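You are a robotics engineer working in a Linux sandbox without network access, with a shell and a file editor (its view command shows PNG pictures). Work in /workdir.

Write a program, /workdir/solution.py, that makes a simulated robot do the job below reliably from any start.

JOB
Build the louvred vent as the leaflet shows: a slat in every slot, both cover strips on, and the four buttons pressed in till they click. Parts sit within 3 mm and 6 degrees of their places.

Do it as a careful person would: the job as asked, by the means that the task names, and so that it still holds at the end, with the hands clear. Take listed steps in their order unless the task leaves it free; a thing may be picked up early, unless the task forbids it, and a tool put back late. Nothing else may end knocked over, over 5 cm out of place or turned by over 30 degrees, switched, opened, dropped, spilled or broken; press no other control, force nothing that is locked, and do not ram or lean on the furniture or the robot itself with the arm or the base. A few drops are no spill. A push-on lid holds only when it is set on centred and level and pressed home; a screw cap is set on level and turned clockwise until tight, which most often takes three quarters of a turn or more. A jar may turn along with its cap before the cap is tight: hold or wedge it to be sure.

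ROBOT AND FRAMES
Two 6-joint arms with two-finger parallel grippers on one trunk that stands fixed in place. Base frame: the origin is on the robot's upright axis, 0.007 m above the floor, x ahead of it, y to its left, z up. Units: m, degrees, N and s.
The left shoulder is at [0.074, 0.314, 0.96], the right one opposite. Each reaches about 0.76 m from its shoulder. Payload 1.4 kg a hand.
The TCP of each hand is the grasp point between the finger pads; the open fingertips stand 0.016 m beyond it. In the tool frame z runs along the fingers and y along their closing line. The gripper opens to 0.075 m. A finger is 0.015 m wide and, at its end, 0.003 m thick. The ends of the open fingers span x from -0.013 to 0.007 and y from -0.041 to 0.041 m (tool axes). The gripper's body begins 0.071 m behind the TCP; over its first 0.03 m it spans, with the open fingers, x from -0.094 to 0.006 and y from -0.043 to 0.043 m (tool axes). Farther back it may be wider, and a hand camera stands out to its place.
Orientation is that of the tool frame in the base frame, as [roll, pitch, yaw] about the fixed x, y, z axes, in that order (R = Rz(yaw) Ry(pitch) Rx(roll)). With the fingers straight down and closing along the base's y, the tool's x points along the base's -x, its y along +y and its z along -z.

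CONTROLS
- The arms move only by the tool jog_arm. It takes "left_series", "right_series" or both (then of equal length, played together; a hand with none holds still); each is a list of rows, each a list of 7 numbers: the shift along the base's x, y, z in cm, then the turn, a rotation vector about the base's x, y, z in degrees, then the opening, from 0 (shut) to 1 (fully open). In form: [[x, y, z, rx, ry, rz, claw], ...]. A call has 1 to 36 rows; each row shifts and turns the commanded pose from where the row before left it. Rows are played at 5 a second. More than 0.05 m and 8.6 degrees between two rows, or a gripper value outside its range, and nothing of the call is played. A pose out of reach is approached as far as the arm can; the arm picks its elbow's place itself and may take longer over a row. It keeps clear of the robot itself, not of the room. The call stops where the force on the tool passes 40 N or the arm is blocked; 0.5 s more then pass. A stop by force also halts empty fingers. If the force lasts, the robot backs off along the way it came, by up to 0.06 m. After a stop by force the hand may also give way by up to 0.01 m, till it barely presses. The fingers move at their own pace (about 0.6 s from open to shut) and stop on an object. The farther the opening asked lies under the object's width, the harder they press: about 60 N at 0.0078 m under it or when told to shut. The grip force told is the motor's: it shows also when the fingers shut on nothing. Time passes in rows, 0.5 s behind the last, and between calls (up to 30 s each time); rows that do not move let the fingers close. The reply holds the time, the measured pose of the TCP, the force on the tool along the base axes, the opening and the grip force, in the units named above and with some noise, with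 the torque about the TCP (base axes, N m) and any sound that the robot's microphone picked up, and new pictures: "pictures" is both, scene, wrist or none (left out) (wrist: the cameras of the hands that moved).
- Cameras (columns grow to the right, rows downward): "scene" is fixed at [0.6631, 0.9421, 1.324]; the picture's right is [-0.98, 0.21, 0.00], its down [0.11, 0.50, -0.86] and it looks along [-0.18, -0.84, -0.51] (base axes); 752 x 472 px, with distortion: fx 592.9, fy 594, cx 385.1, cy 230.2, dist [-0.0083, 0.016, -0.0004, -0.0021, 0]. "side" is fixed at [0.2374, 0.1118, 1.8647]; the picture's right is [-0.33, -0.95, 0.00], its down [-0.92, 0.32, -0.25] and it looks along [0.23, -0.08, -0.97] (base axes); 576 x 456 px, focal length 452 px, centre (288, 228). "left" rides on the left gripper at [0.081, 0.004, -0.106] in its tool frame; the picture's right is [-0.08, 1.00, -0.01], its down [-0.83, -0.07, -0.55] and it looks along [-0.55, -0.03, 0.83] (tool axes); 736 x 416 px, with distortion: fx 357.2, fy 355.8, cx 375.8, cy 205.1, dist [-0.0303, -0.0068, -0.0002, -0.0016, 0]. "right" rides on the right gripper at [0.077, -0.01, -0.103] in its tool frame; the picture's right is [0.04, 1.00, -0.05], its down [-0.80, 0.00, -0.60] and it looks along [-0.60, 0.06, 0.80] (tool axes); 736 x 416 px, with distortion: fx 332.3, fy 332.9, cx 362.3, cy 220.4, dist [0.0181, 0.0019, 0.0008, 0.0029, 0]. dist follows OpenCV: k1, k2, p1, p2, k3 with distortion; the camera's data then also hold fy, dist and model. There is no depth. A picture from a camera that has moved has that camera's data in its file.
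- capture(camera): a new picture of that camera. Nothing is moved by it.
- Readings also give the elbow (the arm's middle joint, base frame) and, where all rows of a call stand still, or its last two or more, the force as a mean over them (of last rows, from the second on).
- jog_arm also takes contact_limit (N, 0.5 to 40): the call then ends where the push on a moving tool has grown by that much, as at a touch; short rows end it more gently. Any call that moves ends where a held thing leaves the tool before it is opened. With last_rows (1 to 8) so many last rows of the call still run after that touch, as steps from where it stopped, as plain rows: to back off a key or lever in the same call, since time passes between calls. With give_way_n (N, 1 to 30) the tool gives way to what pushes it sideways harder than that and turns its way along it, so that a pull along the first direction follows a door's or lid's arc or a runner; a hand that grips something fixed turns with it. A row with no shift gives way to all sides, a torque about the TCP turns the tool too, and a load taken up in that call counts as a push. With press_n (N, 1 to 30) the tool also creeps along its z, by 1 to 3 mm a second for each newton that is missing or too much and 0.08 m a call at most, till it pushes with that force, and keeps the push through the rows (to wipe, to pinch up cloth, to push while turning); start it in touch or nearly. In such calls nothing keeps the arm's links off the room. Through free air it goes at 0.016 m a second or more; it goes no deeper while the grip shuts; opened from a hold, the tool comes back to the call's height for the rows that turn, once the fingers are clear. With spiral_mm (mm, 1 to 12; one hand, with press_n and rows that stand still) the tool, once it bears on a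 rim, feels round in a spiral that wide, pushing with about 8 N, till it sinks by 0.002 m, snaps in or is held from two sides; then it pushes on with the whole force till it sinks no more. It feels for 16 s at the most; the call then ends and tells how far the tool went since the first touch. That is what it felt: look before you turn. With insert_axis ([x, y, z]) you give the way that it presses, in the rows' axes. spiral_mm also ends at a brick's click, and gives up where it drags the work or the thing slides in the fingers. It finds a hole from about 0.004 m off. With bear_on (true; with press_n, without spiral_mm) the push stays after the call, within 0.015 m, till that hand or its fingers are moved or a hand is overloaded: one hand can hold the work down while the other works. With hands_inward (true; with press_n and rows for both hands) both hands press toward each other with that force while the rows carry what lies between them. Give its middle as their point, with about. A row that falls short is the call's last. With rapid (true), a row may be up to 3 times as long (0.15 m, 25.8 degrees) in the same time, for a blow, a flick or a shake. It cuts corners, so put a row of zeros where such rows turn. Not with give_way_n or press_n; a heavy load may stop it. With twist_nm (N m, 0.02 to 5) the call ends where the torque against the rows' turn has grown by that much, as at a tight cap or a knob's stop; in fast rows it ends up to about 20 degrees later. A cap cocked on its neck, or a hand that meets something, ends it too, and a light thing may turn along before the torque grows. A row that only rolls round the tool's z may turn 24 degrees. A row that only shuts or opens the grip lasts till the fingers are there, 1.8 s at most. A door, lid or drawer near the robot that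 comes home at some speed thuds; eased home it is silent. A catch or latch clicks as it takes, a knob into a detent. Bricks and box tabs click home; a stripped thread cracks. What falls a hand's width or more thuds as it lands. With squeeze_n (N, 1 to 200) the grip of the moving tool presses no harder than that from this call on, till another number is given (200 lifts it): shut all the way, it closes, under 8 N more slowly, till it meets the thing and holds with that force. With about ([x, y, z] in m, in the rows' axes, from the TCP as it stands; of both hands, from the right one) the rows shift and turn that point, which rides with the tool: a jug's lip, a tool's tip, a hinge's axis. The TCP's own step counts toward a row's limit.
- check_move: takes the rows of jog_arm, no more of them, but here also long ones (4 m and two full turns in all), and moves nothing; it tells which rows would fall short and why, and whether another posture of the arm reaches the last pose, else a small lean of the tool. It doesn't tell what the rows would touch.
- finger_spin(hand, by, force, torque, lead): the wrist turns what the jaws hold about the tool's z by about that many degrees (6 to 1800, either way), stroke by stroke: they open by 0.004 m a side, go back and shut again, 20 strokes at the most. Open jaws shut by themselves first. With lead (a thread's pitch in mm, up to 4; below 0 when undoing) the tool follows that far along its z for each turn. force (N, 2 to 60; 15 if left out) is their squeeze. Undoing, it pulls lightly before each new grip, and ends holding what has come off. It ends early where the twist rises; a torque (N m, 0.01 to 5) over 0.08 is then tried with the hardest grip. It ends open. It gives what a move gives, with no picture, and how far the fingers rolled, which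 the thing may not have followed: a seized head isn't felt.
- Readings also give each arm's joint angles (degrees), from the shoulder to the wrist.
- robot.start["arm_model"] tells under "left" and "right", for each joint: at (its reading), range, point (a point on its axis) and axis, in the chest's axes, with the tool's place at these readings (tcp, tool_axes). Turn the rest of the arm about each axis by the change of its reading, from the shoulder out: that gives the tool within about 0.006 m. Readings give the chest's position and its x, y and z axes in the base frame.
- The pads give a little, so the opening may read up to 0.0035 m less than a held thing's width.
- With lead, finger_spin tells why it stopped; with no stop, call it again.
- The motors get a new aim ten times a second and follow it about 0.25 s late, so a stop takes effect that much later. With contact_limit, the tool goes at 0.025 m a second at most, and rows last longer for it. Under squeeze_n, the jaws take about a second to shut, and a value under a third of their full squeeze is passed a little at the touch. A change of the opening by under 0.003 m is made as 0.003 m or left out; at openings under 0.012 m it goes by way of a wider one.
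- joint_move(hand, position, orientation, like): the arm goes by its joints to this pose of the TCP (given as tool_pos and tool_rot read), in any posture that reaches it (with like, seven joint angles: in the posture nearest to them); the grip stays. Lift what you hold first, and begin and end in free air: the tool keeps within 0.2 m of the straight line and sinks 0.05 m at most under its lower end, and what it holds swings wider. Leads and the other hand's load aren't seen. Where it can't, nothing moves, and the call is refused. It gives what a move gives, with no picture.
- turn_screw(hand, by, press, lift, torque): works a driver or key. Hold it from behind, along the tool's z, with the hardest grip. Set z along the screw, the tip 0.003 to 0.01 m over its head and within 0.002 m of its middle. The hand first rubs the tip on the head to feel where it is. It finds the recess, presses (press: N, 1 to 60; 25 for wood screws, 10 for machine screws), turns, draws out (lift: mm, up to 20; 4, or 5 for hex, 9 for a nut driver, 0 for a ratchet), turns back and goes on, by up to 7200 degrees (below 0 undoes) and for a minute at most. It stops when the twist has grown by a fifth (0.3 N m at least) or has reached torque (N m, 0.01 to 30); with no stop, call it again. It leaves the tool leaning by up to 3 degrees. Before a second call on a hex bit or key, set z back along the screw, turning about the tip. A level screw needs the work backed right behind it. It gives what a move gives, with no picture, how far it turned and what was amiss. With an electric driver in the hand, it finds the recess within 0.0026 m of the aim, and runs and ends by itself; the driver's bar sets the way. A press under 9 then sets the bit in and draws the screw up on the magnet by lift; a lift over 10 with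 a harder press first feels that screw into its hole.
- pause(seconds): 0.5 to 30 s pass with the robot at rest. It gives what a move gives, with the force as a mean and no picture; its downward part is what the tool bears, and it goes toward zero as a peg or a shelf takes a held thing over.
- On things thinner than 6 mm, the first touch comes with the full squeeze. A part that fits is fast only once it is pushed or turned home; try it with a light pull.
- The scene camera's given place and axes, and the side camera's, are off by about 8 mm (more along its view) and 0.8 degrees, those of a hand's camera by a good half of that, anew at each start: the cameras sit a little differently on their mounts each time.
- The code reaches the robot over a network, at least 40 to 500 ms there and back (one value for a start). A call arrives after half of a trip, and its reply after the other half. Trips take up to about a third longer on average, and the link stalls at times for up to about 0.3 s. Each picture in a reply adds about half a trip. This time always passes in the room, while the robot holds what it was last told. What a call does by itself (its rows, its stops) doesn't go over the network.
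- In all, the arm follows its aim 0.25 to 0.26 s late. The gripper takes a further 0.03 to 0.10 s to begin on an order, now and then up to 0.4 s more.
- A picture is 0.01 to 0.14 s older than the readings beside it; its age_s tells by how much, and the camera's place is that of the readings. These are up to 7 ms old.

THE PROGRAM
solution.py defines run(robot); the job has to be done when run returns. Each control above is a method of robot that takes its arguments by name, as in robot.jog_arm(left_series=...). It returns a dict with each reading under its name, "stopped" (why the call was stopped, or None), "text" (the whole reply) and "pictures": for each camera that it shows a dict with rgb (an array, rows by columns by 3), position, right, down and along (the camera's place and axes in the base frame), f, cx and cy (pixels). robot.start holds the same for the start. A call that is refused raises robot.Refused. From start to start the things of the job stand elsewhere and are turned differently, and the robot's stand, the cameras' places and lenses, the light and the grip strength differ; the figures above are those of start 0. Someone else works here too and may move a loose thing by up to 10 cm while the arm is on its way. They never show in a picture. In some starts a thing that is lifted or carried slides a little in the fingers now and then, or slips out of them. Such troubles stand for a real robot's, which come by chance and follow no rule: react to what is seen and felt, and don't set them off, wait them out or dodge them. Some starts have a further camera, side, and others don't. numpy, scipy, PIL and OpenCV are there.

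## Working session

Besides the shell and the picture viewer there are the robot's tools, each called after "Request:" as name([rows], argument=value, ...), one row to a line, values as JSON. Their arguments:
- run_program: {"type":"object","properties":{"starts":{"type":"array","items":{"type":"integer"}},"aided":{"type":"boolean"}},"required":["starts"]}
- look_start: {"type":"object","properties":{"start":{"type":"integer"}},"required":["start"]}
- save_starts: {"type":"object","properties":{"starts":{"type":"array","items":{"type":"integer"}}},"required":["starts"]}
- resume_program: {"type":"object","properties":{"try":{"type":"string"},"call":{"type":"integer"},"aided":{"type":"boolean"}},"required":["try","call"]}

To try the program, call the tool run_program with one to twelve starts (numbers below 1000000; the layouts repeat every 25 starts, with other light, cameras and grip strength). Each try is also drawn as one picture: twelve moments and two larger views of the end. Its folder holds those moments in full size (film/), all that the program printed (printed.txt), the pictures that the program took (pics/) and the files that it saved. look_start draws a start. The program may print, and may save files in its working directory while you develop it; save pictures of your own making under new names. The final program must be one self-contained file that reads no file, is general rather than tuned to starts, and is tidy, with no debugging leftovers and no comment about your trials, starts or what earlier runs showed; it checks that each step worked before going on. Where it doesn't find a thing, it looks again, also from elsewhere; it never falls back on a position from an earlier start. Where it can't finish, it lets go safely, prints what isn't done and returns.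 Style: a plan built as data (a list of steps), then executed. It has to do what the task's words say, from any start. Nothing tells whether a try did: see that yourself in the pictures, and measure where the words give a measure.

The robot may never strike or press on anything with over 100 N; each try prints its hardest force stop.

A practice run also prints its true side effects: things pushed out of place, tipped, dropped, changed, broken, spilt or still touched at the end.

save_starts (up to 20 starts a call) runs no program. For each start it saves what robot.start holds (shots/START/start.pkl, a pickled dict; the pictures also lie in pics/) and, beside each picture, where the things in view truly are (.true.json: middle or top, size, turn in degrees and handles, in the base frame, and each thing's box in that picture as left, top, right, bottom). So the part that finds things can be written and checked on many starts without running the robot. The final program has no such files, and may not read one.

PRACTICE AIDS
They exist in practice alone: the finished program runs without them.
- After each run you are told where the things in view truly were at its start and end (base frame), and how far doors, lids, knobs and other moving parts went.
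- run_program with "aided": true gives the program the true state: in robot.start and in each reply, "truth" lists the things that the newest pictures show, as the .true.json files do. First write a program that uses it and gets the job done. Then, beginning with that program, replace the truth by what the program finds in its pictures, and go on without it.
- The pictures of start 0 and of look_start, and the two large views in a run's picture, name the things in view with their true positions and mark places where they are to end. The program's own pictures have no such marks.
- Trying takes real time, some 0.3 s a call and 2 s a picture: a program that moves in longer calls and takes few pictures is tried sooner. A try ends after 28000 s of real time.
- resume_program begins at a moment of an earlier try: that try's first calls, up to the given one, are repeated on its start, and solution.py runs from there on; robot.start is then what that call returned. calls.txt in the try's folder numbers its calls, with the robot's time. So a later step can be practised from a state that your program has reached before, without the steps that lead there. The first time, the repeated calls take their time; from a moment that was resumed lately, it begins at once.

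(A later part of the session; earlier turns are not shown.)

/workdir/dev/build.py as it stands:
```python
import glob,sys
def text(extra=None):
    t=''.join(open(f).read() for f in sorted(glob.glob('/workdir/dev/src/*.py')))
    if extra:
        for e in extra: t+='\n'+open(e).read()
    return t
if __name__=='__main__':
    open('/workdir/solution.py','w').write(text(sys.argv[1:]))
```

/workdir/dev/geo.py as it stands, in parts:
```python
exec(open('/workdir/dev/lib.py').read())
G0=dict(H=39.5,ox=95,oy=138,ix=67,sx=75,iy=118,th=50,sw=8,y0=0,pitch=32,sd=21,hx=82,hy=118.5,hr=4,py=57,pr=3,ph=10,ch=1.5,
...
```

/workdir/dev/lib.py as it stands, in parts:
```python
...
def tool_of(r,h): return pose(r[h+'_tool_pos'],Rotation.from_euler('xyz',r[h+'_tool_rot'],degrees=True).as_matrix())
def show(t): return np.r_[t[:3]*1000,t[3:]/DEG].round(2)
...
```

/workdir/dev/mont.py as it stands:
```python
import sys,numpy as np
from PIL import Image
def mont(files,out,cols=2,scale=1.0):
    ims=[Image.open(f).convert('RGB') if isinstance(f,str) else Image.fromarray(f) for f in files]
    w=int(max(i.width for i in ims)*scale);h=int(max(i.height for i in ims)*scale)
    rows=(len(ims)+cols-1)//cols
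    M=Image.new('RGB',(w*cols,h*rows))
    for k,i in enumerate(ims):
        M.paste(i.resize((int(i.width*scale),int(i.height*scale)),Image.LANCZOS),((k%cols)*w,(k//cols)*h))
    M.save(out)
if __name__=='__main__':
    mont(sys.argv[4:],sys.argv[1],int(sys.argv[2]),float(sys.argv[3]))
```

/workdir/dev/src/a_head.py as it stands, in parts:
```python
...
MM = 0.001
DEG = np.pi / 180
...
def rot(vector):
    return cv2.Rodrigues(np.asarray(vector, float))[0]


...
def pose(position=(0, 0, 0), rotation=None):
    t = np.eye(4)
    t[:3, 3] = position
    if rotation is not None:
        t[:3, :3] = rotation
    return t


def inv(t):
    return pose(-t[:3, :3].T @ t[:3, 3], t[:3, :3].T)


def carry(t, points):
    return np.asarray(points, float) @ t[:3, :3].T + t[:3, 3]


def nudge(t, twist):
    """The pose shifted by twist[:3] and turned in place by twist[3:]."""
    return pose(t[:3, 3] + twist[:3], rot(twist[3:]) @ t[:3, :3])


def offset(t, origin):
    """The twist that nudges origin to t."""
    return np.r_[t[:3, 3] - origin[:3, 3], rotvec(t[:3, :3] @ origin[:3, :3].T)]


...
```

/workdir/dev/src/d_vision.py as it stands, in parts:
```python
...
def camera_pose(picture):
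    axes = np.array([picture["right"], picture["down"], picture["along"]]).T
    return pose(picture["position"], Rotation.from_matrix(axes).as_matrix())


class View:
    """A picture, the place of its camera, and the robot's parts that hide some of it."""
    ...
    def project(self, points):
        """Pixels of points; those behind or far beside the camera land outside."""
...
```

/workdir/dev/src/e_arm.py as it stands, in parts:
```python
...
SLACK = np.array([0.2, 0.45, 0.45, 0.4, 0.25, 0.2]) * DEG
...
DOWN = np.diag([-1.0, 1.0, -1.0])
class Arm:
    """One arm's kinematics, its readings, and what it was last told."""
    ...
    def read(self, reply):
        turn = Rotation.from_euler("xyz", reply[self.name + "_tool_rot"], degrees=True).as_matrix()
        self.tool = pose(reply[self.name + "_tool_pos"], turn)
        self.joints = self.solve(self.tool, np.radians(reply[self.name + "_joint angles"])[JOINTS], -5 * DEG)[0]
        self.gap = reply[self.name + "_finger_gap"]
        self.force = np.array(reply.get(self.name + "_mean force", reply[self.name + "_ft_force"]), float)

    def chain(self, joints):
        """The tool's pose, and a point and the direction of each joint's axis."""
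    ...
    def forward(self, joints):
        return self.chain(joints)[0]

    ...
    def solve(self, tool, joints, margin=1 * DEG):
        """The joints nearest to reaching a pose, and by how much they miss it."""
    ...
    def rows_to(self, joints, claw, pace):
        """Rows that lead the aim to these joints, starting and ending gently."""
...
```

```bash
cd /workdir && cat > /tmp/a3.py <<'E'
exec(open('/workdir/dev/lib.py').read())
from scipy.optimize import least_squares
def grav(A,q):
    T,P,Ax=A.chain(q)
    ms=[(1.2,(P[1]+P[2])/2,1),(1.2,(P[2]+P[3])/2,2),(.45,P[3],2),(.4,P[4],3),(.4,P[5],4),(.6,carry(T,[-.04,0,-.1]),5)]
    return np.array([sum(m*9.81*np.cross(c-P[j],-Z)@Ax[j] for m,c,l in ms if l>=j) for j in range(6)])
mode=sys.argv[1]
for st in (5,0,10,2,7,19):
    s,log=pickle.load(open(f'runs/007_start{st}/log.pkl','rb'))
    F,res=pickle.load(open(f'/tmp/cal{st}.pkl','rb'))
    A={h:Arm(h,s) for h in('left','right')}
    res=[r for r in res if r['support']>.45]
    for r in res: r['q']=A[r['h']].solve(r['tool'],r['q'],-5*DEG)[0];r['g']=grav(A[r['h']],r['q'])
    def pred(x,r):
        a=A[r['h']];p=x[6:30] if r['h']=='left' else x[30:54]
        dq=p[:6]*DEG
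        if 's' in mode: dq=dq+p[12:18]*DEG*r['g']
        if 'b' in mode: dq=dq+p[18:24]*DEG*np.tanh((r['aim']-r['q'])/(.15*DEG))
        if 'g' in mode: dq=dq+p[18:24]*DEG*np.tanh(r['g']/.05)
        T=a.forward(r['q']+dq)@inv(a.forward(r['q']))@r['read']@pose(p[6:9]*MM,rot(p[9:12]*DEG))
        return inv(nudge(F,x[:6]*np.repeat([MM,DEG],3)))@T
    def f(x):
        e=[show(offset(r['seen'],pred(x,r)))*0+offset(r['seen'],pred(x,r))/np.repeat([.6*MM,.15*DEG],3) for r in res]
        pr=np.r_[5,5,5,.3,.3,1,np.tile(np.r_[[3]*6,[4]*3,[.6]*3,[.1,.1,.1,.5,.5,.5],[.5]*6],2)]
        return np.r_[np.concatenate(e),x/pr]
    x=least_squares(f,np.zeros(54),loss='soft_l1').x
    print(st,'F',x[:6].round(2))
    for h,p in(('left',x[6:30]),('right',x[30:])):
        E=np.array([show(offset(r['seen'],pred(x,r))) for r in res if r['h']==h])
        print(' ',h,len(E),'dq',p[:6].round(1),'m',p[6:12].round(1),'s',p[12:18].round(2),'b',p[18:].round(2),'\n      rms',np.sqrt((E**2).mean(0)).round(2))
E
python3 /tmp/a3.py n; python3 /tmp/a3.py sb
```

```text
5 F [-2.66  4.1   0.93 -0.01  0.35  0.56]
  left 8 dq [-0.9  0.3 -0.6  1.7 -1.  -0.5] m [ 0.3  2.   7.6 -0.2 -0.2 -0.2] s [ 0. -0. -0. -0.  0. -0.] b [-0. -0. -0. -0. -0. -0.] 
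      rms [0.38 0.97 0.26 0.17 0.13 0.11]
  right 9 dq [ 0.4  0.3 -0.3  0.2  0.   0.3] m [ 1.7  3.1 -4.4  0.1  0.4  0.2] s [0. 0. 0. 0. 0. 0.] b [0. 0. 0. 0. 0. 0.] 
      rms [0.36 0.73 0.74 0.13 0.12 0.19]
0 F [-8.58 -2.83 -2.18  0.01  0.31 -0.8 ]
  left 8 dq [ 1.   0.   0.4  0.8  0.3 -7.4] m [ 1.4  0.7 -6.2  0.  -0.1  0. ] s [ 0.  0.  0. -0.  0.  0.] b [-0. -0. -0.  0. -0.  0.] 
      rms [1.21 2.   0.97 0.53 0.15 0.42]
  right 6 dq [-0.3  1.  -0.1  3.7  1.3 -0.2] m [ 4.5 -0.9 -3.8 -0.5  0.8  0.2] s [0. 0. 0. 0. 0. 0.] b [0. 0. 0. 0. 0. 0.] 
      rms [0.96 0.68 0.47 0.13 0.11 0.16]
10 F [-5.9   1.18  4.08 -0.13  0.27  0.33]
  left 9 dq [-0.3  0.5 -1.2  3.1  0.9  1.8] m [ 1.1  3.7 -0.8  0.2  0.1 -0.1] s [ 0. -0.  0.  0.  0.  0.] b [-0. -0. -0.  0.  0. -0.] 
      rms [1.88 0.89 1.59 0.21 0.28 0.12]
  right 9 dq [ 0.6 -0.  -0.3  1.5  1.3  0.3] m [-0.4 -1.4  0.4  0.2  0.2  0.2] s [0. 0. 0. 0. 0. 0.] b [0. 0. 0. 0. 0. 0.] 
      rms [0.53 0.83 0.64 0.16 0.23 0.19]
2 F [-14.44   7.    -2.48  -0.16   1.14   0.55]
  left 9 dq [-0.6  0.7 -0.1  3.9  0.9 -0.3] m [-2.3 -0.  -7.6 -0.1 -0.5 -0.1] s [ 0.  0.  0.  0.  0. -0.] b [-0.  0.  0.  0. -0.  0.] 
      rms [3.17 1.32 1.05 0.15 0.27 0.2 ]
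  right 9 dq [ 0.5  0.2  0.8  2.1 -0.5  2.9] m [-4.8  3.9 -6.2  0.2 -0.1  0.3] s [0. 0. 0. 0. 0. 0.] b [0. 0. 0. 0. 0. 0.] 
      rms [0.54 0.56 0.41 0.12 0.19 0.21]
7 F [-7.13  0.5  -4.31  0.12  0.83  0.04]
  left 9 dq [ 0.4  0.9 -0.6  1.9  1.8  3.4] m [ 1.7 -0.5 -1.5  0.5 -0.1 -0.3] s [-0. -0. -0. -0. -0.  0.] b [-0.  0. -0.  0.  0. -0.] 
      rms [0.29 0.81 0.25 0.14 0.14 0.1 ]
  right 9 dq [-0.4  0.7  0.4  0.5 -1.4 -3.6] m [-0.5 -1.9 -0.5  0.2  0.2  0.1] s [0. 0. 0. 0. 0. 0.] b [0. 0. 0. 0. 0. 0.] 
      rms [0.37 0.31 0.57 0.13 0.1  0.16]
19 F [-6.32 -4.55  4.52 -0.03  0.57 -0.87]
  left 5 dq [ 0.3 -0.6  0.   0.8  0.2  5.1] m [-6.9 -0.5 -3.   0.4 -0.3 -0.1] s [-0. -0.  0. -0.  0.  0.] b [-0.  0. -0. -0.  0.  0.] 
      rms [1.35 0.61 0.63 0.13 0.31 0.14]
  right 9 dq [-1.8  0.4 -0.7  3.3 -2.9  2.2] m [-1.   5.1  2.  -0.3 -0.3 -0. ] s [0. 0. 0. 0. 0. 0.] b [0. 0. 0. 0. 0. 0.] 
      rms [0.5  0.62 0.4  0.12 0.21 0.18]
5 F [-2.55  4.49 -2.82  0.02  0.5   0.61]
  left 8 dq [-1.1  0.4 -0.3  1.2 -1.1 -0.6] m [ 0.4  1.7  8.8 -0.3 -0.2 -0.1] s [ 0.    0.01 -0.    0.41  0.33  0.01] b [-0.22 -0.02  0.03  0.08 -0.12 -0.05] 
      rms [0.34 0.66 0.26 0.09 0.08 0.09]
  right 9 dq [ 0.4 -0.  -0.5 -0.  -0.1  0.3] m [ 1.3  1.6 -3.1  0.2  0.4  0.2] s [ 0.    0.04  0.02  0.22  0.15 -0.  ] b [-0.16 -0.03 -0.01  0.04 -0.06 -0.15] 
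      rms [0.37 0.41 0.57 0.1  0.08 0.1 ]
0 F [-7.71 -5.8  -1.63  0.01  0.42 -1.1 ]
  left 8 dq [ 1.4  0.9 -0.4  0.9  0.4 -7.3] m [ 2.   1.4 -6.4 -0.2 -0.   0. ] s [ 0.   -0.02 -0.02  0.63 -0.06  0.  ] b [-0.28  0.04  0.09 -0.04 -0.16 -0.18] 
      rms [0.48 1.41 1.12 0.5  0.1  0.4 ]
  right 6 dq [-0.6  0.1  0.2  3.7  0.9 -0.3] m [ 4.2 -0.4 -3.6 -0.5  0.5  0.1] s [-0.    0.05  0.02 -0.03  0.31  0.01] b [-0.04 -0.03 -0.02 -0.1  -0.08  0.11] 
      rms [0.7  0.62 0.44 0.12 0.09 0.11]
10 F [-6.85  0.95  1.91 -0.04  0.41  0.24]
  left 9 dq [-0.3 -0.2 -1.   2.5  0.8  1.8] m [ 0.7  4.5 -0.3  0.1  0.1 -0. ] s [-0.    0.06  0.01  0.75  0.66  0.01] b [-0.12 -0.12 -0.16 -0.03 -0.07 -0.08] 
      rms [1.52 0.89 1.29 0.11 0.15 0.07]
  right 9 dq [ 0.5 -0.4 -0.2  1.3  1.1  0.3] m [-0.4 -2.8  1.3  0.1  0.2  0.2] s [ 0.    0.03  0.    0.28  0.43 -0.01] b [-0.18 -0.03 -0.02 -0.08 -0.2  -0.06] 
      rms [0.6  0.58 0.53 0.06 0.2  0.12]
2 F [-13.89   5.22  -2.31  -0.01   1.07   0.29]
  left 9 dq [-0.3  0.  -0.9  3.8  1.  -0.3] m [-1.8  1.1 -7.9 -0.2 -0.4 -0.1] s [ 0.    0.09  0.03  0.57  0.59 -0.02] b [-0.25 -0.06 -0.09 -0.08 -0.16 -0.14] 
      rms [2.14 0.99 0.51 0.08 0.09 0.17]
  right 9 dq [ 0.2 -0.8  1.   1.9 -0.7  2.9] m [-4.8  3.  -5.1  0.2 -0.1  0.2] s [0.   0.06 0.01 0.37 0.07 0.  ] b [-0.12 -0.05 -0.03  0.    0.01 -0.12] 
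      rms [0.46 0.3  0.32 0.11 0.1  0.16]
7 F [-7.52  0.68 -6.82  0.22  0.91  0.04]
  left 9 dq [ 0.5  0.5 -0.3  1.6  1.8  3.3] m [ 1.6 -0.7 -0.6  0.5 -0.  -0.3] s [-0.    0.04 -0.    0.23  0.56 -0.01] b [-0.19 -0.04  0.01  0.02 -0.11 -0.01] 
      rms [0.21 0.23 0.18 0.07 0.05 0.05]
  right 9 dq [-0.4 -0.   0.9  0.  -1.6 -3.6] m [-0.6 -2.1  0.2  0.2  0.2  0.1] s [-0.    0.05 -0.01  0.1   0.64  0.01] b [-0.08 -0.06 -0.09 -0.08  0.03 -0.01] 
      rms [0.26 0.29 0.39 0.08 0.07 0.1 ]
19 F [-6.59 -4.56  2.14 -0.09  0.58 -0.87]
  left 5 dq [ 0.2 -2.1  0.7 -0.1  0.1  5. ] m [-7.3 -0.5 -1.4  0.4 -0.3 -0.1] s [ 0.    0.1   0.02  0.65  0.14 -0.  ] b [-0.13 -0.13 -0.01  0.15  0.14  0.  ] 
      rms [1.1  0.24 0.25 0.15 0.2  0.07]
  right 9 dq [-1.7 -0.4 -0.3  2.7 -2.8  2.3] m [-1.6  4.6  3.1 -0.1 -0.3 -0. ] s [-0.    0.05  0.01  0.36  0.29 -0.01] b [-0.17 -0.02  0.07  0.07  0.01  0.02] 
      rms [0.48 0.39 0.42 0.06 0.12 0.08]
```

View /tmp/cal2.png

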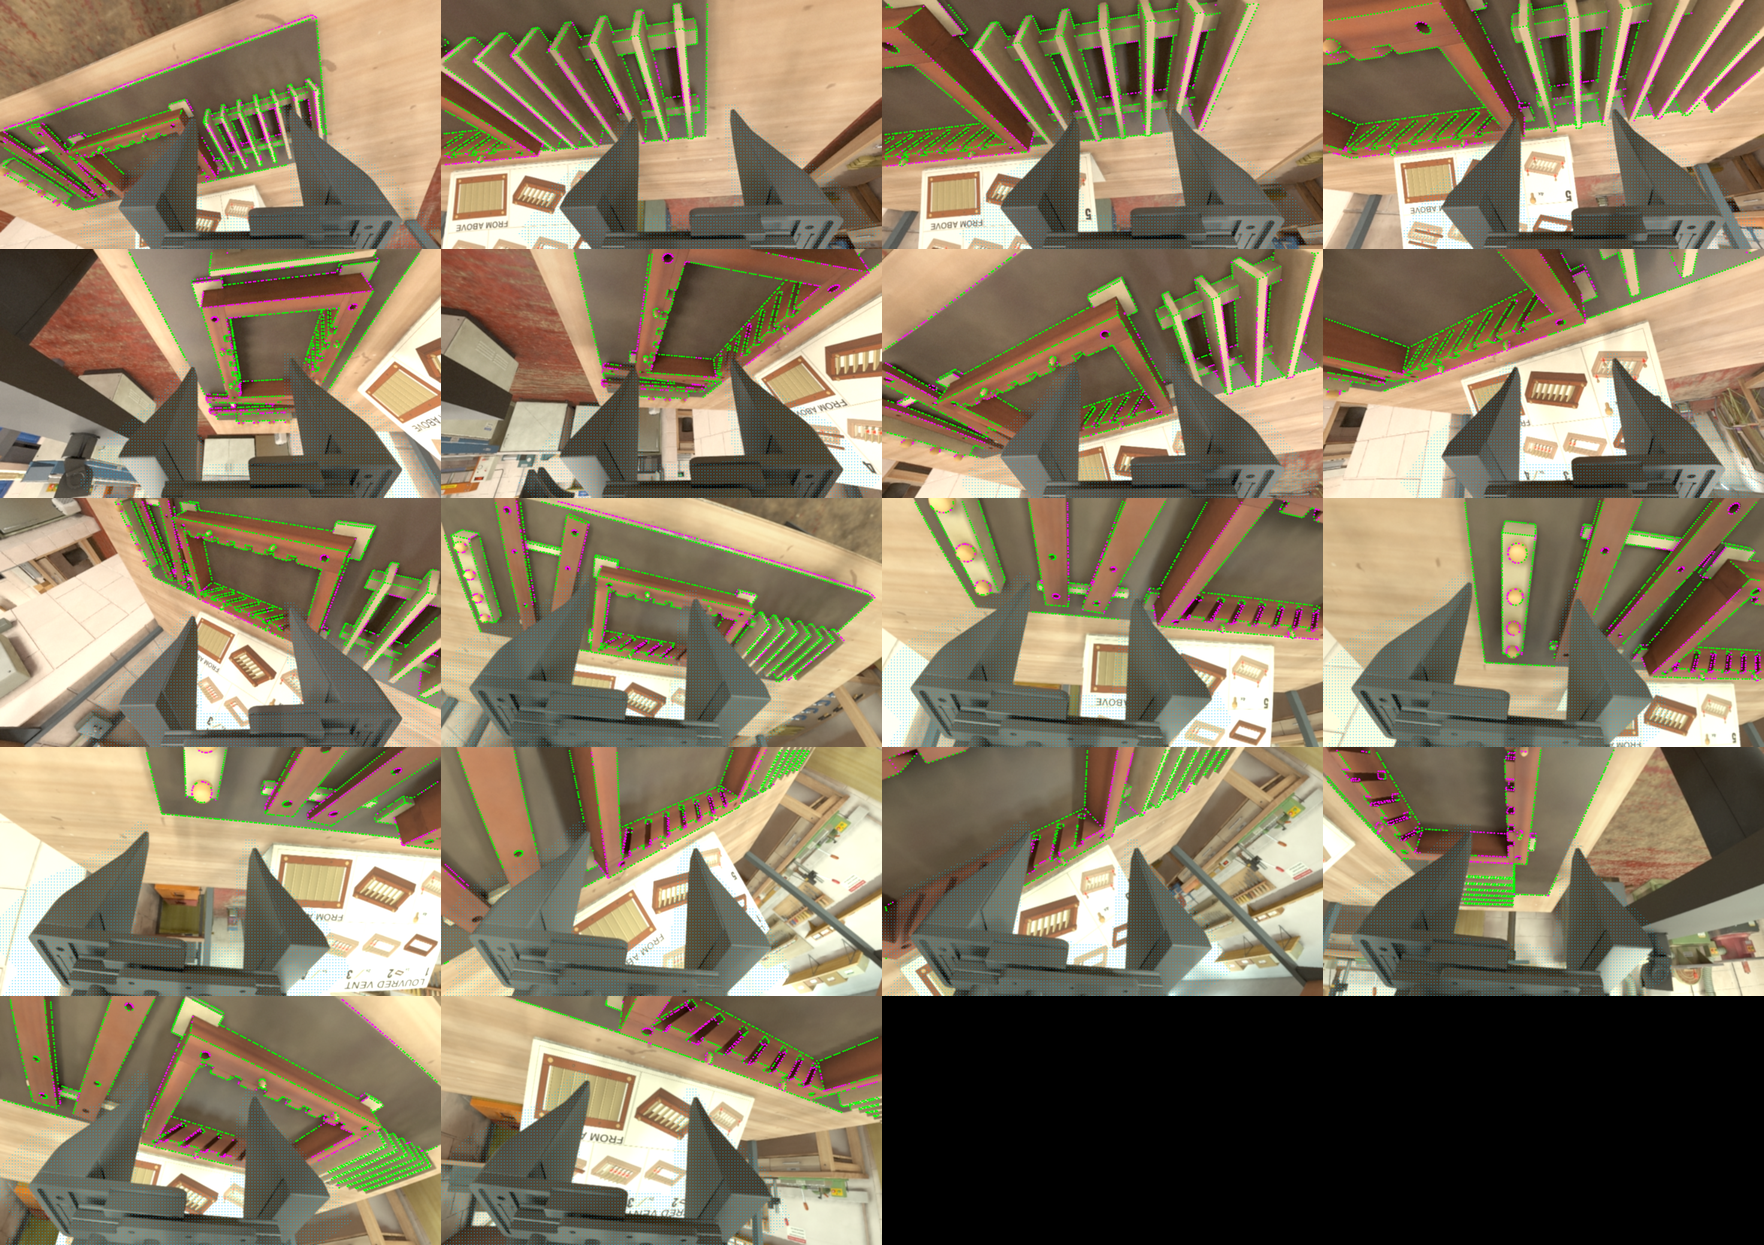

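```bash
cd /workdir && sed -i 's/^        print(.  *.,h,len(E).*/&\n        if len(sys.argv)>2 and str(st) in sys.argv[2:] and h=="left": print(np.c_[E,[r["support"] for r in res if r["h"]==h]])/' /tmp/a3.py && python3 /tmp/a3.py sb 2 10 0 | grep -A12 -E "^(2|10|0) F" | cut -c1-100
```

```text
0 F [-7.71 -5.8  -1.63  0.01  0.42 -1.1 ]
  left 8 dq [ 1.4  0.9 -0.4  0.9  0.4 -7.3] m [ 2.   1.4 -6.4 -0.2 -0.   0. ] s [ 0.   -0.02 -0.02  
      rms [0.48 1.41 1.12 0.5  0.1  0.4 ]
[[ 0.09 -0.23  0.19  0.05 -0.08 -0.06  0.57]
 [-0.39  0.1  -0.39 -0.51 -0.18 -0.04  0.6 ]
 [-0.16 -0.02 -0.32 -0.24  0.02  0.1   0.58]
 [-0.19 -0.04 -0.31 -0.04  0.03 -0.14  0.65]
 [ 0.75  0.   -0.1   0.09 -0.14 -0.03  0.67]
 [ 0.51  1.22  0.61  0.    0.12  0.1   0.56]
 [-0.87 -3.78  3.03  1.29  0.05  1.12  0.48]
 [ 0.14 -0.19 -0.16 -0.02 -0.06 -0.    0.64]]
  right 6 dq [-0.6  0.1  0.2  3.7  0.9 -0.3] m [ 4.2 -0.4 -3.6 -0.5  0.5  0.1] s [-0.    0.05  0.02 
      rms [0.7  0.62 0.44 0.12 0.09 0.11]
10 F [-6.85  0.95  1.91 -0.04  0.41  0.24]
  left 9 dq [-0.3 -0.2 -1.   2.5  0.8  1.8] m [ 0.7  4.5 -0.3  0.1  0.1 -0. ] s [-0.    0.06  0.01  
      rms [1.52 0.89 1.29 0.11 0.15 0.07]
[[-0.06 -0.13 -0.4   0.09  0.05  0.1   0.55]
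 [-0.42 -1.83 -0.4  -0.19 -0.06 -0.05  0.52]
 [-0.06 -1.29  0.76 -0.19 -0.15 -0.14  0.53]
 [ 1.    0.95  0.66 -0.07 -0.11 -0.02  0.52]
 [-1.36 -0.43 -0.81  0.04  0.02  0.05  0.54]
 [ 1.89  0.93  0.96  0.05 -0.23  0.06  0.61]
 [ 1.35  0.3   1.03  0.11 -0.08  0.04  0.55]
 [-3.52  0.22 -3.29  0.    0.31 -0.07  0.64]
 [ 0.02 -0.09 -0.46  0.1   0.05 -0.06  0.59]]
  right 9 dq [ 0.5 -0.4 -0.2  1.3  1.1  0.3] m [-0.4 -2.8  1.3  0.1  0.2  0.2] s [ 0.    0.03  0.   
--
2 F [-13.89   5.22  -2.31  -0.01   1.07   0.29]
  left 9 dq [-0.3  0.  -0.9  3.8  1.  -0.3] m [-1.8  1.1 -7.9 -0.2 -0.4 -0.1] s [ 0.    0.09  0.03  
      rms [2.14 0.99 0.51 0.08 0.09 0.17]
[[-0.65 -0.98 -1.21  0.19 -0.02  0.    0.51]
 [-0.19  0.   -0.22 -0.09 -0.13 -0.03  0.51]
 [ 0.39  1.21  0.45 -0.05 -0.05  0.15  0.52]
 [-0.    0.05  0.11 -0.01  0.08 -0.09  0.52]
 [ 0.29  0.36  0.4  -0.04  0.03 -0.02  0.53]
 [ 0.06 -0.1   0.34  0.02 -0.13 -0.01  0.51]
 [ 0.29  0.38  0.19  0.07  0.    0.01  0.53]
 [-6.34 -2.48 -0.55 -0.03  0.14 -0.47  0.57]
 [ 0.52 -0.02 -0.18  0.    0.08  0.12  0.58]]
  right 9 dq [ 0.2 -0.8  1.   1.9 -0.7  2.9] m [-4.8  3.  -5.1  0.2 -0.1  0.2] s [0.   0.06 0.01 0.3
```

```bash
cd /workdir
cat > /tmp/t2.py <<'E'
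import pickle
np.set_printoptions(suppress=True,linewidth=200,precision=2)
def show(t): return np.r_[t[:3]*1000,t[3:]/DEG].round(2)
def run(robot):
    A={h:Arm(h,robot.start) for h in('left','right')}
    log=[]
    def note(r,arm,tag):
        for x in A.values(): x.read(r)
        r['aim']=arm.aim.copy();r['h']=arm.name;r['tag']=tag;log.append(r)
        if r['stopped'] or 'reach' in r['text']: print(tag,r['stopped'],[l for l in r['text'].split('\n') if not l.startswith(('left_','right_','chest','time'))])
        return r
    def call(arm,rows,tag,**k):
        return note(robot.jog_arm(**{arm.name+'_series':rows},pictures='none',**k),arm,tag)
    def O(yaw=0,pitch=0,roll=0): return rot(X*roll*DEG)@rot(Z*yaw*DEG)@rot(-Y*pitch*DEG)@DOWN
    def jm(arm,T):
        q,e=arm.solve(T,arm.joints,3*DEG);T=arm.forward(q);arm.aim=q
        return note(robot.joint_move(hand=arm.name,position=T[:3,3].tolist(),orientation=Rotation.from_matrix(T[:3,:3]).as_euler('xyz',degrees=True).tolist()),arm,'jm')
    arm=A['right'];rng=np.random.default_rng(0)
    T0=pose([.5,-.1,.9],O(0,20,40))
    r=jm(arm,T0);print(r['text'])
    for i in range(4):
        r=jm(arm,nudge(T0,rng.normal(size=6)*np.r_[.03,.03,.01,.1,.1,.1]));print('jm',r['time_s'],((arm.aim-arm.joints)/DEG).round(2))
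    for i in range(14):
        q,e=arm.solve(nudge(T0,rng.normal(size=6)*np.r_[.03,.03,.015,.1,.1,.1]),arm.joints,3*DEG)
        call(arm,arm.rows_to(q,1,1)+[[0]*6+[1]],'go')
        for k in range(5):
            e=q-arm.joints
            lag=np.where(np.abs(e)>.05*DEG,np.sign(e)*SLACK*(1 if i%2 else .7),0)
            log[-1]['goal']=q
            call(arm,arm.rows_to(q+lag,1,.2)+[[0]*6+[1]]*(i%3),'fix')
        log[-1]['goal']=q
    for k in range(3): note(robot.pause(seconds=1),arm,'pause')
    # ramps
    for j in range(6):
        for s in [1]*10+[-1]*14:
            q=arm.aim.copy();q[j]+=s*.12*DEG
            call(arm,arm.rows_to(q,1,.2),'ramp%d'%j)
    # contact stop on the board
    tr=robot.start['truth'];sl=[t for t in tr if 'slat' in t['name']]
    a=np.mean([t['centre'] for t in sl],0)-[0,.2782+.03,.0268]
    for R,lim in ((O(0,30),4),(O(20,20,30),8)):
        q,e=arm.solve(pose(a+[0,0,.12],R),arm.joints);call(arm,arm.rows_to(q,0,1),'above')
        q,e=arm.solve(pose(a+[0,0,.04],R),arm.joints);call(arm,arm.rows_to(q,0,.5),'above')
        q,e=arm.solve(pose(a+[0,0,-.03],R),arm.joints);r=call(arm,arm.rows_to(q,0,.15),'touch',contact_limit=lim)
        print(arm.tool[:3,3]-a,arm.force)
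        r=call(arm,[[0]*7]*3,'still');print(arm.tool[:3,3]-a,arm.force)
        r=call(arm,[[0]*7]*6,'press',press_n=15,insert_axis=[0,0,-1]);print(arm.tool[:3,3]-a,arm.force,r['text'].split('\n')[-3:],r['time_s']-log[-2]['time_s'])
        r=call(arm,[[0]*7]*3,'still');print(arm.tool[:3,3]-a,arm.force)
        r=call(arm,[[0,0,1,0,0,0,0]]*6,'up');print(arm.tool[:3,3]-a,arm.force)
        r=jm(arm,pose(a+[0,0,.12],R))
    pickle.dump((robot.start,log),open('log.pkl','wb'))
E
python3 dev/build.py /tmp/t2.py
```

```text
(no output)
```

Request:
run_program(starts=[5], aided=true)

```text
start 5: the program ran to its end; ended at 253 s after 252 calls; force stops 0; side effects: none; picture: runs/008_start5/film.png
truly, at the start (base frame, m): louvre slat middle [0.565, 0.356, 0.78], turned 90.0 degrees; louvre slat middle [0.565, 0.324, 0.78], turned 90.0 degrees; louvre slat middle [0.565, 0.292, 0.78], turned 90.0 degrees; louvre slat middle [0.565, 0.26, 0.78], turned 90.0 degrees; louvre slat middle [0.565, 0.228, 0.78], turned 90.0 degrees; louvre slat middle [0.565, 0.196, 0.78], turned 90.0 degrees; louvre slat middle [0.565, 0.164, 0.78], turned 90.0 degrees; cover strip middle [0.542, -0.225, 0.766], turned -167.0 degrees; cover strip middle [0.566, -0.294, 0.766], turned -173.0 degrees; beech button middle [0.48, -0.37, 0.772], turned -174.0 degrees; beech button middle [0.53, -0.37, 0.772], turned -72.0 degrees; beech button middle [0.58, -0.37, 0.772], turned 54.0 degrees; beech button middle [0.63, -0.37, 0.772], turned 19.0 degrees
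truly, at the end (base frame, m): louvre slat middle [0.565, 0.356, 0.78], turned 90.0 degrees; louvre slat middle [0.565, 0.324, 0.78], turned 90.0 degrees; louvre slat middle [0.565, 0.292, 0.78], turned 90.0 degrees; louvre slat middle [0.565, 0.26, 0.78], turned 90.0 degrees; louvre slat middle [0.565, 0.228, 0.78], turned 90.0 degrees; louvre slat middle [0.565, 0.196, 0.78], turned 90.0 degrees; louvre slat middle [0.565, 0.164, 0.78], turned 90.0 degrees; cover strip middle [0.542, -0.225, 0.766], turned -167.0 degrees; cover strip middle [0.566, -0.294, 0.766], turned -173.0 degrees; beech button middle [0.48, -0.37, 0.772], turned -174.0 degrees; beech button middle [0.53, -0.37, 0.772], turned -72.0 degrees; beech button middle [0.58, -0.37, 0.772], turned 54.0 degrees; beech button middle [0.63, -0.37, 0.772], turned 19.0 degrees; louvre frame middle [0.565, -0.018, 0.778], turned -90.0 degrees; louvre jig board middle [0.555, -0.018, 0.754], turned -90.0 degrees; green t-shirt middle [0.715, -0.018, 0.696], its own corners (two of the hem, then the upper outer ends) [[0.348, -0.267, 0.696], [0.348, 0.231, 0.696], [0.897, 0.344, 0.695], [0.898, -0.38, 0.695]], the middle of its top edge [1.028, -0.018, 0.696], 100% lying open
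time_s: 1.3
left_tool_pos: [0.2626, 0.4664, 0.9842]
left_tool_rot: [179.3, 0.2, -179.8]
left_ft_force: [-0.8, 0.4, -0.4]
left_torque: [-0.02, 0.04, 0.05]
left_finger_gap: 0.0751
left_gripper_force: 0.1
left_joint angles: [-33.7, 5.0, 0.0, 98.4, 76.1, 90.5, -33.6]
left_elbow: [0.0959, 0.3239, 1.223]
right_tool_pos: [0.4988, -0.0965, 0.9027]
right_tool_rot: [138.3, 15.5, 167.2]
right_ft_force: [-4.3, 0.0, 0.2]
right_torque: [-0.06, 0.0, 0.01]
right_finger_gap: 0.0751
right_gripper_force: 0.0
right_joint angles: [12.4, 31.3, 0.0, 93.2, 22.6, 58.9, 28.7]
right_elbow: [0.214, -0.2659, 1.1859]
chest position: [-0.0, 0.0004, 0.9599]
chest axes: [[1.0, 0.0001, 0.0], [-0.0001, 1.0, 0.0], [0.0, 0.0, 1.0]]
jm 2.2 [-0.07 -0.23  0.31 -0.67 -0.41 -0.06]
jm 3.2 [-0.09  0.52 -0.4   0.35 -0.08  0.25]
jm 4.5 [-0.19 -0.34  0.35 -0.26 -0.34  0.28]
jm 5.6 [-0.14  0.45 -0.32 -0.04 -0.15  0.23]
touch stopped in row 2 (right hand): the force on the tool changed by as much as was asked; the commanded pose now lies on the row's line, as far along as the tool got ["right joints allow a turn about the tool's z of: [90.0, -140.0]", "stopped in row 2 (right hand): the force on the tool changed by as much as was asked; the commanded pose now lies on the row's line, as far along as the tool got"]
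[0.   0.   0.04] [ 0.7 -0.2 -1. ]
[0.   0.   0.04] [-0.84 -0.92 -0.28]
[0.   0.   0.02] [-0.6  -0.25  1.82] ["right joints allow a turn about the tool's z of: [90.0, -140.0]", 'chest position: [-0.0, 0.0003, 0.9599]', 'chest axes: [[1.0, 0.0, 0.0], [0.0, 1.0, 0.0], [0.0, 0.0, 1.0]]'] 1.8999999999999773
[0.   0.   0.02] [0.35 0.03 0.66]
[0.   0.   0.06] [ 0.5  0.  -0.8]
touch stopped in row 8 (right hand): the force on the tool changed by as much as was asked; the commanded pose now lies on the row's line, as far along as the tool got ["right joints allow a turn about the tool's z of: [110.0, -130.0]", "stopped in row 8 (right hand): the force on the tool changed by as much as was asked; the commanded pose now lies on the row's line, as far along as the tool got"]
[0.   0.   0.02] [1.3 0.  3.1]
[0.   0.   0.02] [2.16 0.47 1.17]
[0.01 0.01 0.01] [-3.51 -2.05  5.55] ["right joints allow a turn about the tool's z of: [110.0, -130.0]", 'chest position: [-0.0001, 0.0003, 0.9599]', 'chest axes: [[1.0, 0.0, 0.0002], [0.0, 1.0, 0.0], [-0.0002, 0.0, 1.0]]'] 1.8000000000000114
[0.01 0.01 0.01] [-3.46 -1.48  5.79]
[-0.    0.    0.04] [ 0.2  0.2 -1.7]
```

```bash
cd /workdir && cat > /tmp/a4.py <<'E'
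exec(open('/workdir/dev/lib.py').read())
s,log=pickle.load(open('runs/008_start5/log.pkl','rb'))
A=Arm('right',s)
for r in log:
    A.read(r);r['q']=A.joints.copy();r['T']=A.tool
k=0
for i,r in enumerate(log):
    if r['tag']=='go':
        g=r['goal'];print('case',k,'share',1 if k%2 else .7,'still',k%3,' err mm:',[round(np.linalg.norm(offset(A.forward(g),x['T'])[:3])*1000,1) for x in log[i:i+6]],'dt',round(log[i+2]['time_s']-log[i+1]['time_s'],1))
        if k in(1,2,5):
            for x in log[i:i+6]: print('    e',((g-x['q'])/DEG).round(2),'aim-q',((x['aim']-x['q'])/DEG).round(2))
        k+=1
for r in log:
    if r['tag']=='pause': print('pause',(r['T'][:3,3]*1000).round(1),((r['aim']-r['q'])/DEG).round(2))
for j in range(6):
    R=[r for r in log if r['tag']=='ramp%d'%j]
    print(j,'q  ',np.array([(r['q'][j]-R[0]['q'][j])/DEG for r in R]).round(2))
    print(j,'lag',np.array([(r['aim'][j]-r['q'][j])/DEG for r in R]).round(2))
E
python3 /tmp/a4.py
```

```text
case 0 share 0.7 still 0  err mm: [np.float64(4.0), np.float64(1.4), np.float64(1.2), np.float64(1.7), np.float64(0.6), np.float64(1.7)] dt 0.9
case 1 share 1 still 1  err mm: [np.float64(3.0), np.float64(2.3), np.float64(1.3), np.float64(2.1), np.float64(0.9), np.float64(1.7)] dt 1.1
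    e [ 0.07 -0.59  0.42 -0.3  -0.1   0.26] aim-q [ 0.07 -0.59  0.42 -0.3  -0.1   0.26]
    e [-0.14 -0.13 -0.18  0.08 -0.03 -0.02] aim-q [ 0.06 -0.58  0.27 -0.32 -0.28  0.18]
    e [ 0.05  0.05  0.31 -0.64  0.01  0.07] aim-q [-0.15 -0.4  -0.14 -0.24  0.01  0.07]
    e [-0.19  0.07 -0.37  0.29 -0.05 -0.19] aim-q [-0.19  0.07  0.08 -0.11 -0.05  0.01]
    e [ 0.06  0.05 -0.23  0.15 -0.03 -0.14] aim-q [-0.14  0.5  -0.68  0.55 -0.28 -0.34]
    e [-0.06 -0.2  -0.07  0.15  0.09  0.18] aim-q [ 0.14  0.25 -0.52  0.55  0.09 -0.02]
case 2 share 0.7 still 2  err mm: [np.float64(1.2), np.float64(1.0), np.float64(1.2), np.float64(1.9), np.float64(2.0), np.float64(1.5)] dt 1.3
    e [-0.19 -0.09  0.15 -0.27 -0.36 -0.42] aim-q [-0.19 -0.09  0.15 -0.27 -0.36 -0.42]
    e [ 0.01 -0.01 -0.25  0.28  0.04  0.04] aim-q [-0.13 -0.33  0.07  0.   -0.13 -0.1 ]
    e [-0.01 -0.05 -0.05 -0.13  0.04  0.11] aim-q [-0.01 -0.05 -0.37  0.15  0.04  0.11]
    e [-0.04 -0.16  0.41 -0.05  0.12  0.11] aim-q [-0.04 -0.48  0.1  -0.33  0.12  0.25]
    e [ 0.03 -0.07 -0.12 -0.24  0.08 -0.02] aim-q [ 0.03 -0.39  0.19 -0.24  0.25  0.12]
    e [-0.05 -0.06  0.3  -0.1  -0.02  0.  ] aim-q [-0.05 -0.37 -0.01 -0.38  0.16  0.  ]
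case 3 share 1 still 0  err mm: [np.float64(3.0), np.float64(1.2), np.float64(1.6), np.float64(1.5), np.float64(1.7), np.float64(1.4)] dt 0.9
case 4 share 0.7 still 1  err mm: [np.float64(4.0), np.float64(2.6), np.float64(2.6), np.float64(2.6), np.float64(2.6), np.float64(2.6)] dt 1.0
case 5 share 1 still 2  err mm: [np.float64(4.6), np.float64(0.9), np.float64(1.3), np.float64(0.9), np.float64(0.8), np.float64(1.7)] dt 1.5
    e [-0.21 -0.58 -0.08  0.27 -0.23 -0.11] aim-q [-0.21 -0.58 -0.08  0.27 -0.23 -0.11]
    e [ 0.03  0.1  -0.04  0.11  0.05 -0.06] aim-q [-0.17 -0.35 -0.49  0.51 -0.2  -0.26]
    e [ 0.1  -0.19 -0.06  0.12  0.23  0.11] aim-q [ 0.1   0.26 -0.06  0.52  0.23 -0.09]
    e [-0.07 -0.16  0.38 -0.39 -0.03 -0.25] aim-q [ 0.13 -0.61 -0.07  0.01  0.22 -0.05]
    e [ 0.05 -0.11  0.16 -0.12 -0.12 -0.27] aim-q [-0.15 -0.56  0.61 -0.52 -0.12 -0.47]
    e [-0.17  0.01 -0.13  0.1   0.04 -0.12] aim-q [ 0.03 -0.44  0.32 -0.3  -0.21 -0.32]
case 6 share 0.7 still 0  err mm: [np.float64(2.1), np.float64(1.4), np.float64(1.0), np.float64(1.1), np.float64(1.2), np.float64(1.7)] dt 0.8
case 7 share 1 still 1  err mm: [np.float64(3.4), np.float64(0.8), np.float64(2.7), np.float64(3.5), np.float64(0.5), np.float64(3.2)] dt 1.1
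case 8 share 0.7 still 2  err mm: [np.float64(3.3), np.float64(2.1), np.float64(1.3), np.float64(1.3), np.float64(1.3), np.float64(0.8)] dt 1.3
case 9 share 1 still 0  err mm: [np.float64(3.4), np.float64(1.3), np.float64(2.0), np.float64(1.0), np.float64(1.6), np.float64(2.0)] dt 0.8
case 10 share 0.7 still 1  err mm: [np.float64(4.6), np.float64(3.2), np.float64(1.2), np.float64(0.8), np.float64(0.9), np.float64(0.6)] dt 1.1
case 11 share 1 still 2  err mm: [np.float64(3.3), np.float64(1.7), np.float64(0.8), np.float64(0.9), np.float64(0.6), np.float64(0.7)] dt 1.3
case 12 share 0.7 still 0  err mm: [np.float64(2.7), np.float64(1.3), np.float64(1.1), np.float64(1.0), np.float64(1.3), np.float64(2.0)] dt 0.9
case 13 share 1 still 1  err mm: [np.float64(3.9), np.float64(2.5), np.float64(2.6), np.float64(0.4), np.float64(1.2), np.float64(0.4)] dt 1.2
pause [ 495.2 -132.5  913.3] [-0.09 -0.4   0.32 -0.22  0.2   0.07]
pause [ 495.2 -132.5  913.3] [-0.09 -0.4   0.32 -0.22  0.2   0.07]
pause [ 495.2 -132.5  913.3] [-0.09 -0.4   0.32 -0.22  0.2   0.07]
0 q   [ 0.    0.12  0.22  0.24  0.34  0.46  0.53  0.62  0.79  0.91  0.82  0.75  0.75  0.58  0.59  0.55  0.41  0.3   0.15  0.09 -0.17 -0.25 -0.38 -0.52]
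0 lag [-0.01 -0.01  0.    0.11  0.13  0.13  0.18  0.21  0.16  0.16  0.13  0.08 -0.04  0.01 -0.12 -0.2  -0.18 -0.2  -0.16 -0.23 -0.09 -0.12 -0.12 -0.1 ]
1 q   [ 0.   -0.03  0.    0.03  0.01  0.15  0.39  0.45  0.61  0.6   0.6   0.6   0.63  0.64  0.57  0.62  0.55  0.57  0.5   0.37  0.41  0.25  0.21 -0.37]
1 lag [-0.09  0.05  0.14  0.23  0.38  0.35  0.24  0.3   0.26  0.39  0.27  0.15 -0.01 -0.13 -0.18 -0.35 -0.4  -0.54 -0.59 -0.58 -0.75 -0.71 -0.78 -0.32]
2 q   [ 0.   -0.21 -0.12 -0.21  0.2   0.2   0.5   0.56  0.6   1.06  0.93  0.76  0.58  0.62  0.5   0.31  0.01 -0.02 -0.1  -0.14 -0.4  -0.38 -0.37 -0.69]
2 lag [-0.04  0.28  0.31  0.52  0.23  0.35  0.18  0.24  0.31 -0.02 -0.01  0.03  0.09 -0.06 -0.07  0.01  0.19  0.1   0.05 -0.03  0.12 -0.02 -0.16  0.04]
3 q   [ 0.    0.15  0.47  0.37  0.44  0.44  0.51  0.51  1.04  1.04  1.04  1.03  1.03  0.98  0.75  0.77  0.57  0.74  0.74 -0.01 -0.13  0.12 -0.29 -0.26]
3 lag [ 0.16  0.13 -0.07  0.15  0.2   0.32  0.37  0.49  0.08  0.2   0.08 -0.04 -0.15 -0.22 -0.11 -0.25 -0.17 -0.46 -0.58  0.05  0.05 -0.32 -0.03 -0.18]
4 q   [ 0.   -0.01  0.65  0.54  0.64  0.68  0.93  0.92  0.92  0.87  0.9   0.92  0.85  0.85  0.85  0.88  0.58  0.58  0.52  0.64  0.42  0.31 -0.16 -0.16]
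4 lag [ 0.27  0.4  -0.14  0.09  0.11  0.19  0.06  0.19  0.31  0.48  0.33  0.19  0.14  0.02 -0.1  -0.24 -0.07 -0.19 -0.25 -0.49 -0.39 -0.4  -0.05 -0.17]
5 q   [ 0.    0.    0.18  0.14  0.52  0.48  1.01  1.01  1.01  1.09  1.09  1.06  1.07  1.06  1.08  0.63  0.64  0.54  0.57  0.25  0.24  0.24 -0.19 -0.09]
5 lag [ 0.1   0.22  0.16  0.31  0.06  0.22 -0.19 -0.07  0.05  0.09 -0.03 -0.12 -0.26 -0.37 -0.51 -0.17 -0.3  -0.33 -0.47 -0.28 -0.38 -0.5  -0.19 -0.41]
```

```bash
cd /workdir
cat > /tmp/a5.py <<'E'
exec(open('/workdir/dev/lib.py').read())
ims=[]
for st,h in((1,'left'),(3,'right'),(8,'left')):
    s=pickle.load(open(f'shots/{st}/start.pkl','rb'));p=s['pictures'][h]
    v=View(p,inv(tool_of(s,h))@camera_pose(p))
    c=v.project(np.array([[0,0,-.012]]))[0].astype(int)
    im=p['rgb'][max(0,c[1]-95):c[1]+95,c[0]-190:c[0]+190]
    im=(255*(im/255.)**.55).astype('u1')
    ims.append(cv2.resize(im,None,fx=3,fy=3,interpolation=cv2.INTER_CUBIC))
mont(ims[:2],'/tmp/v.png',1,1)
E
python3 /tmp/a5.py
```

```text
(no output)
```

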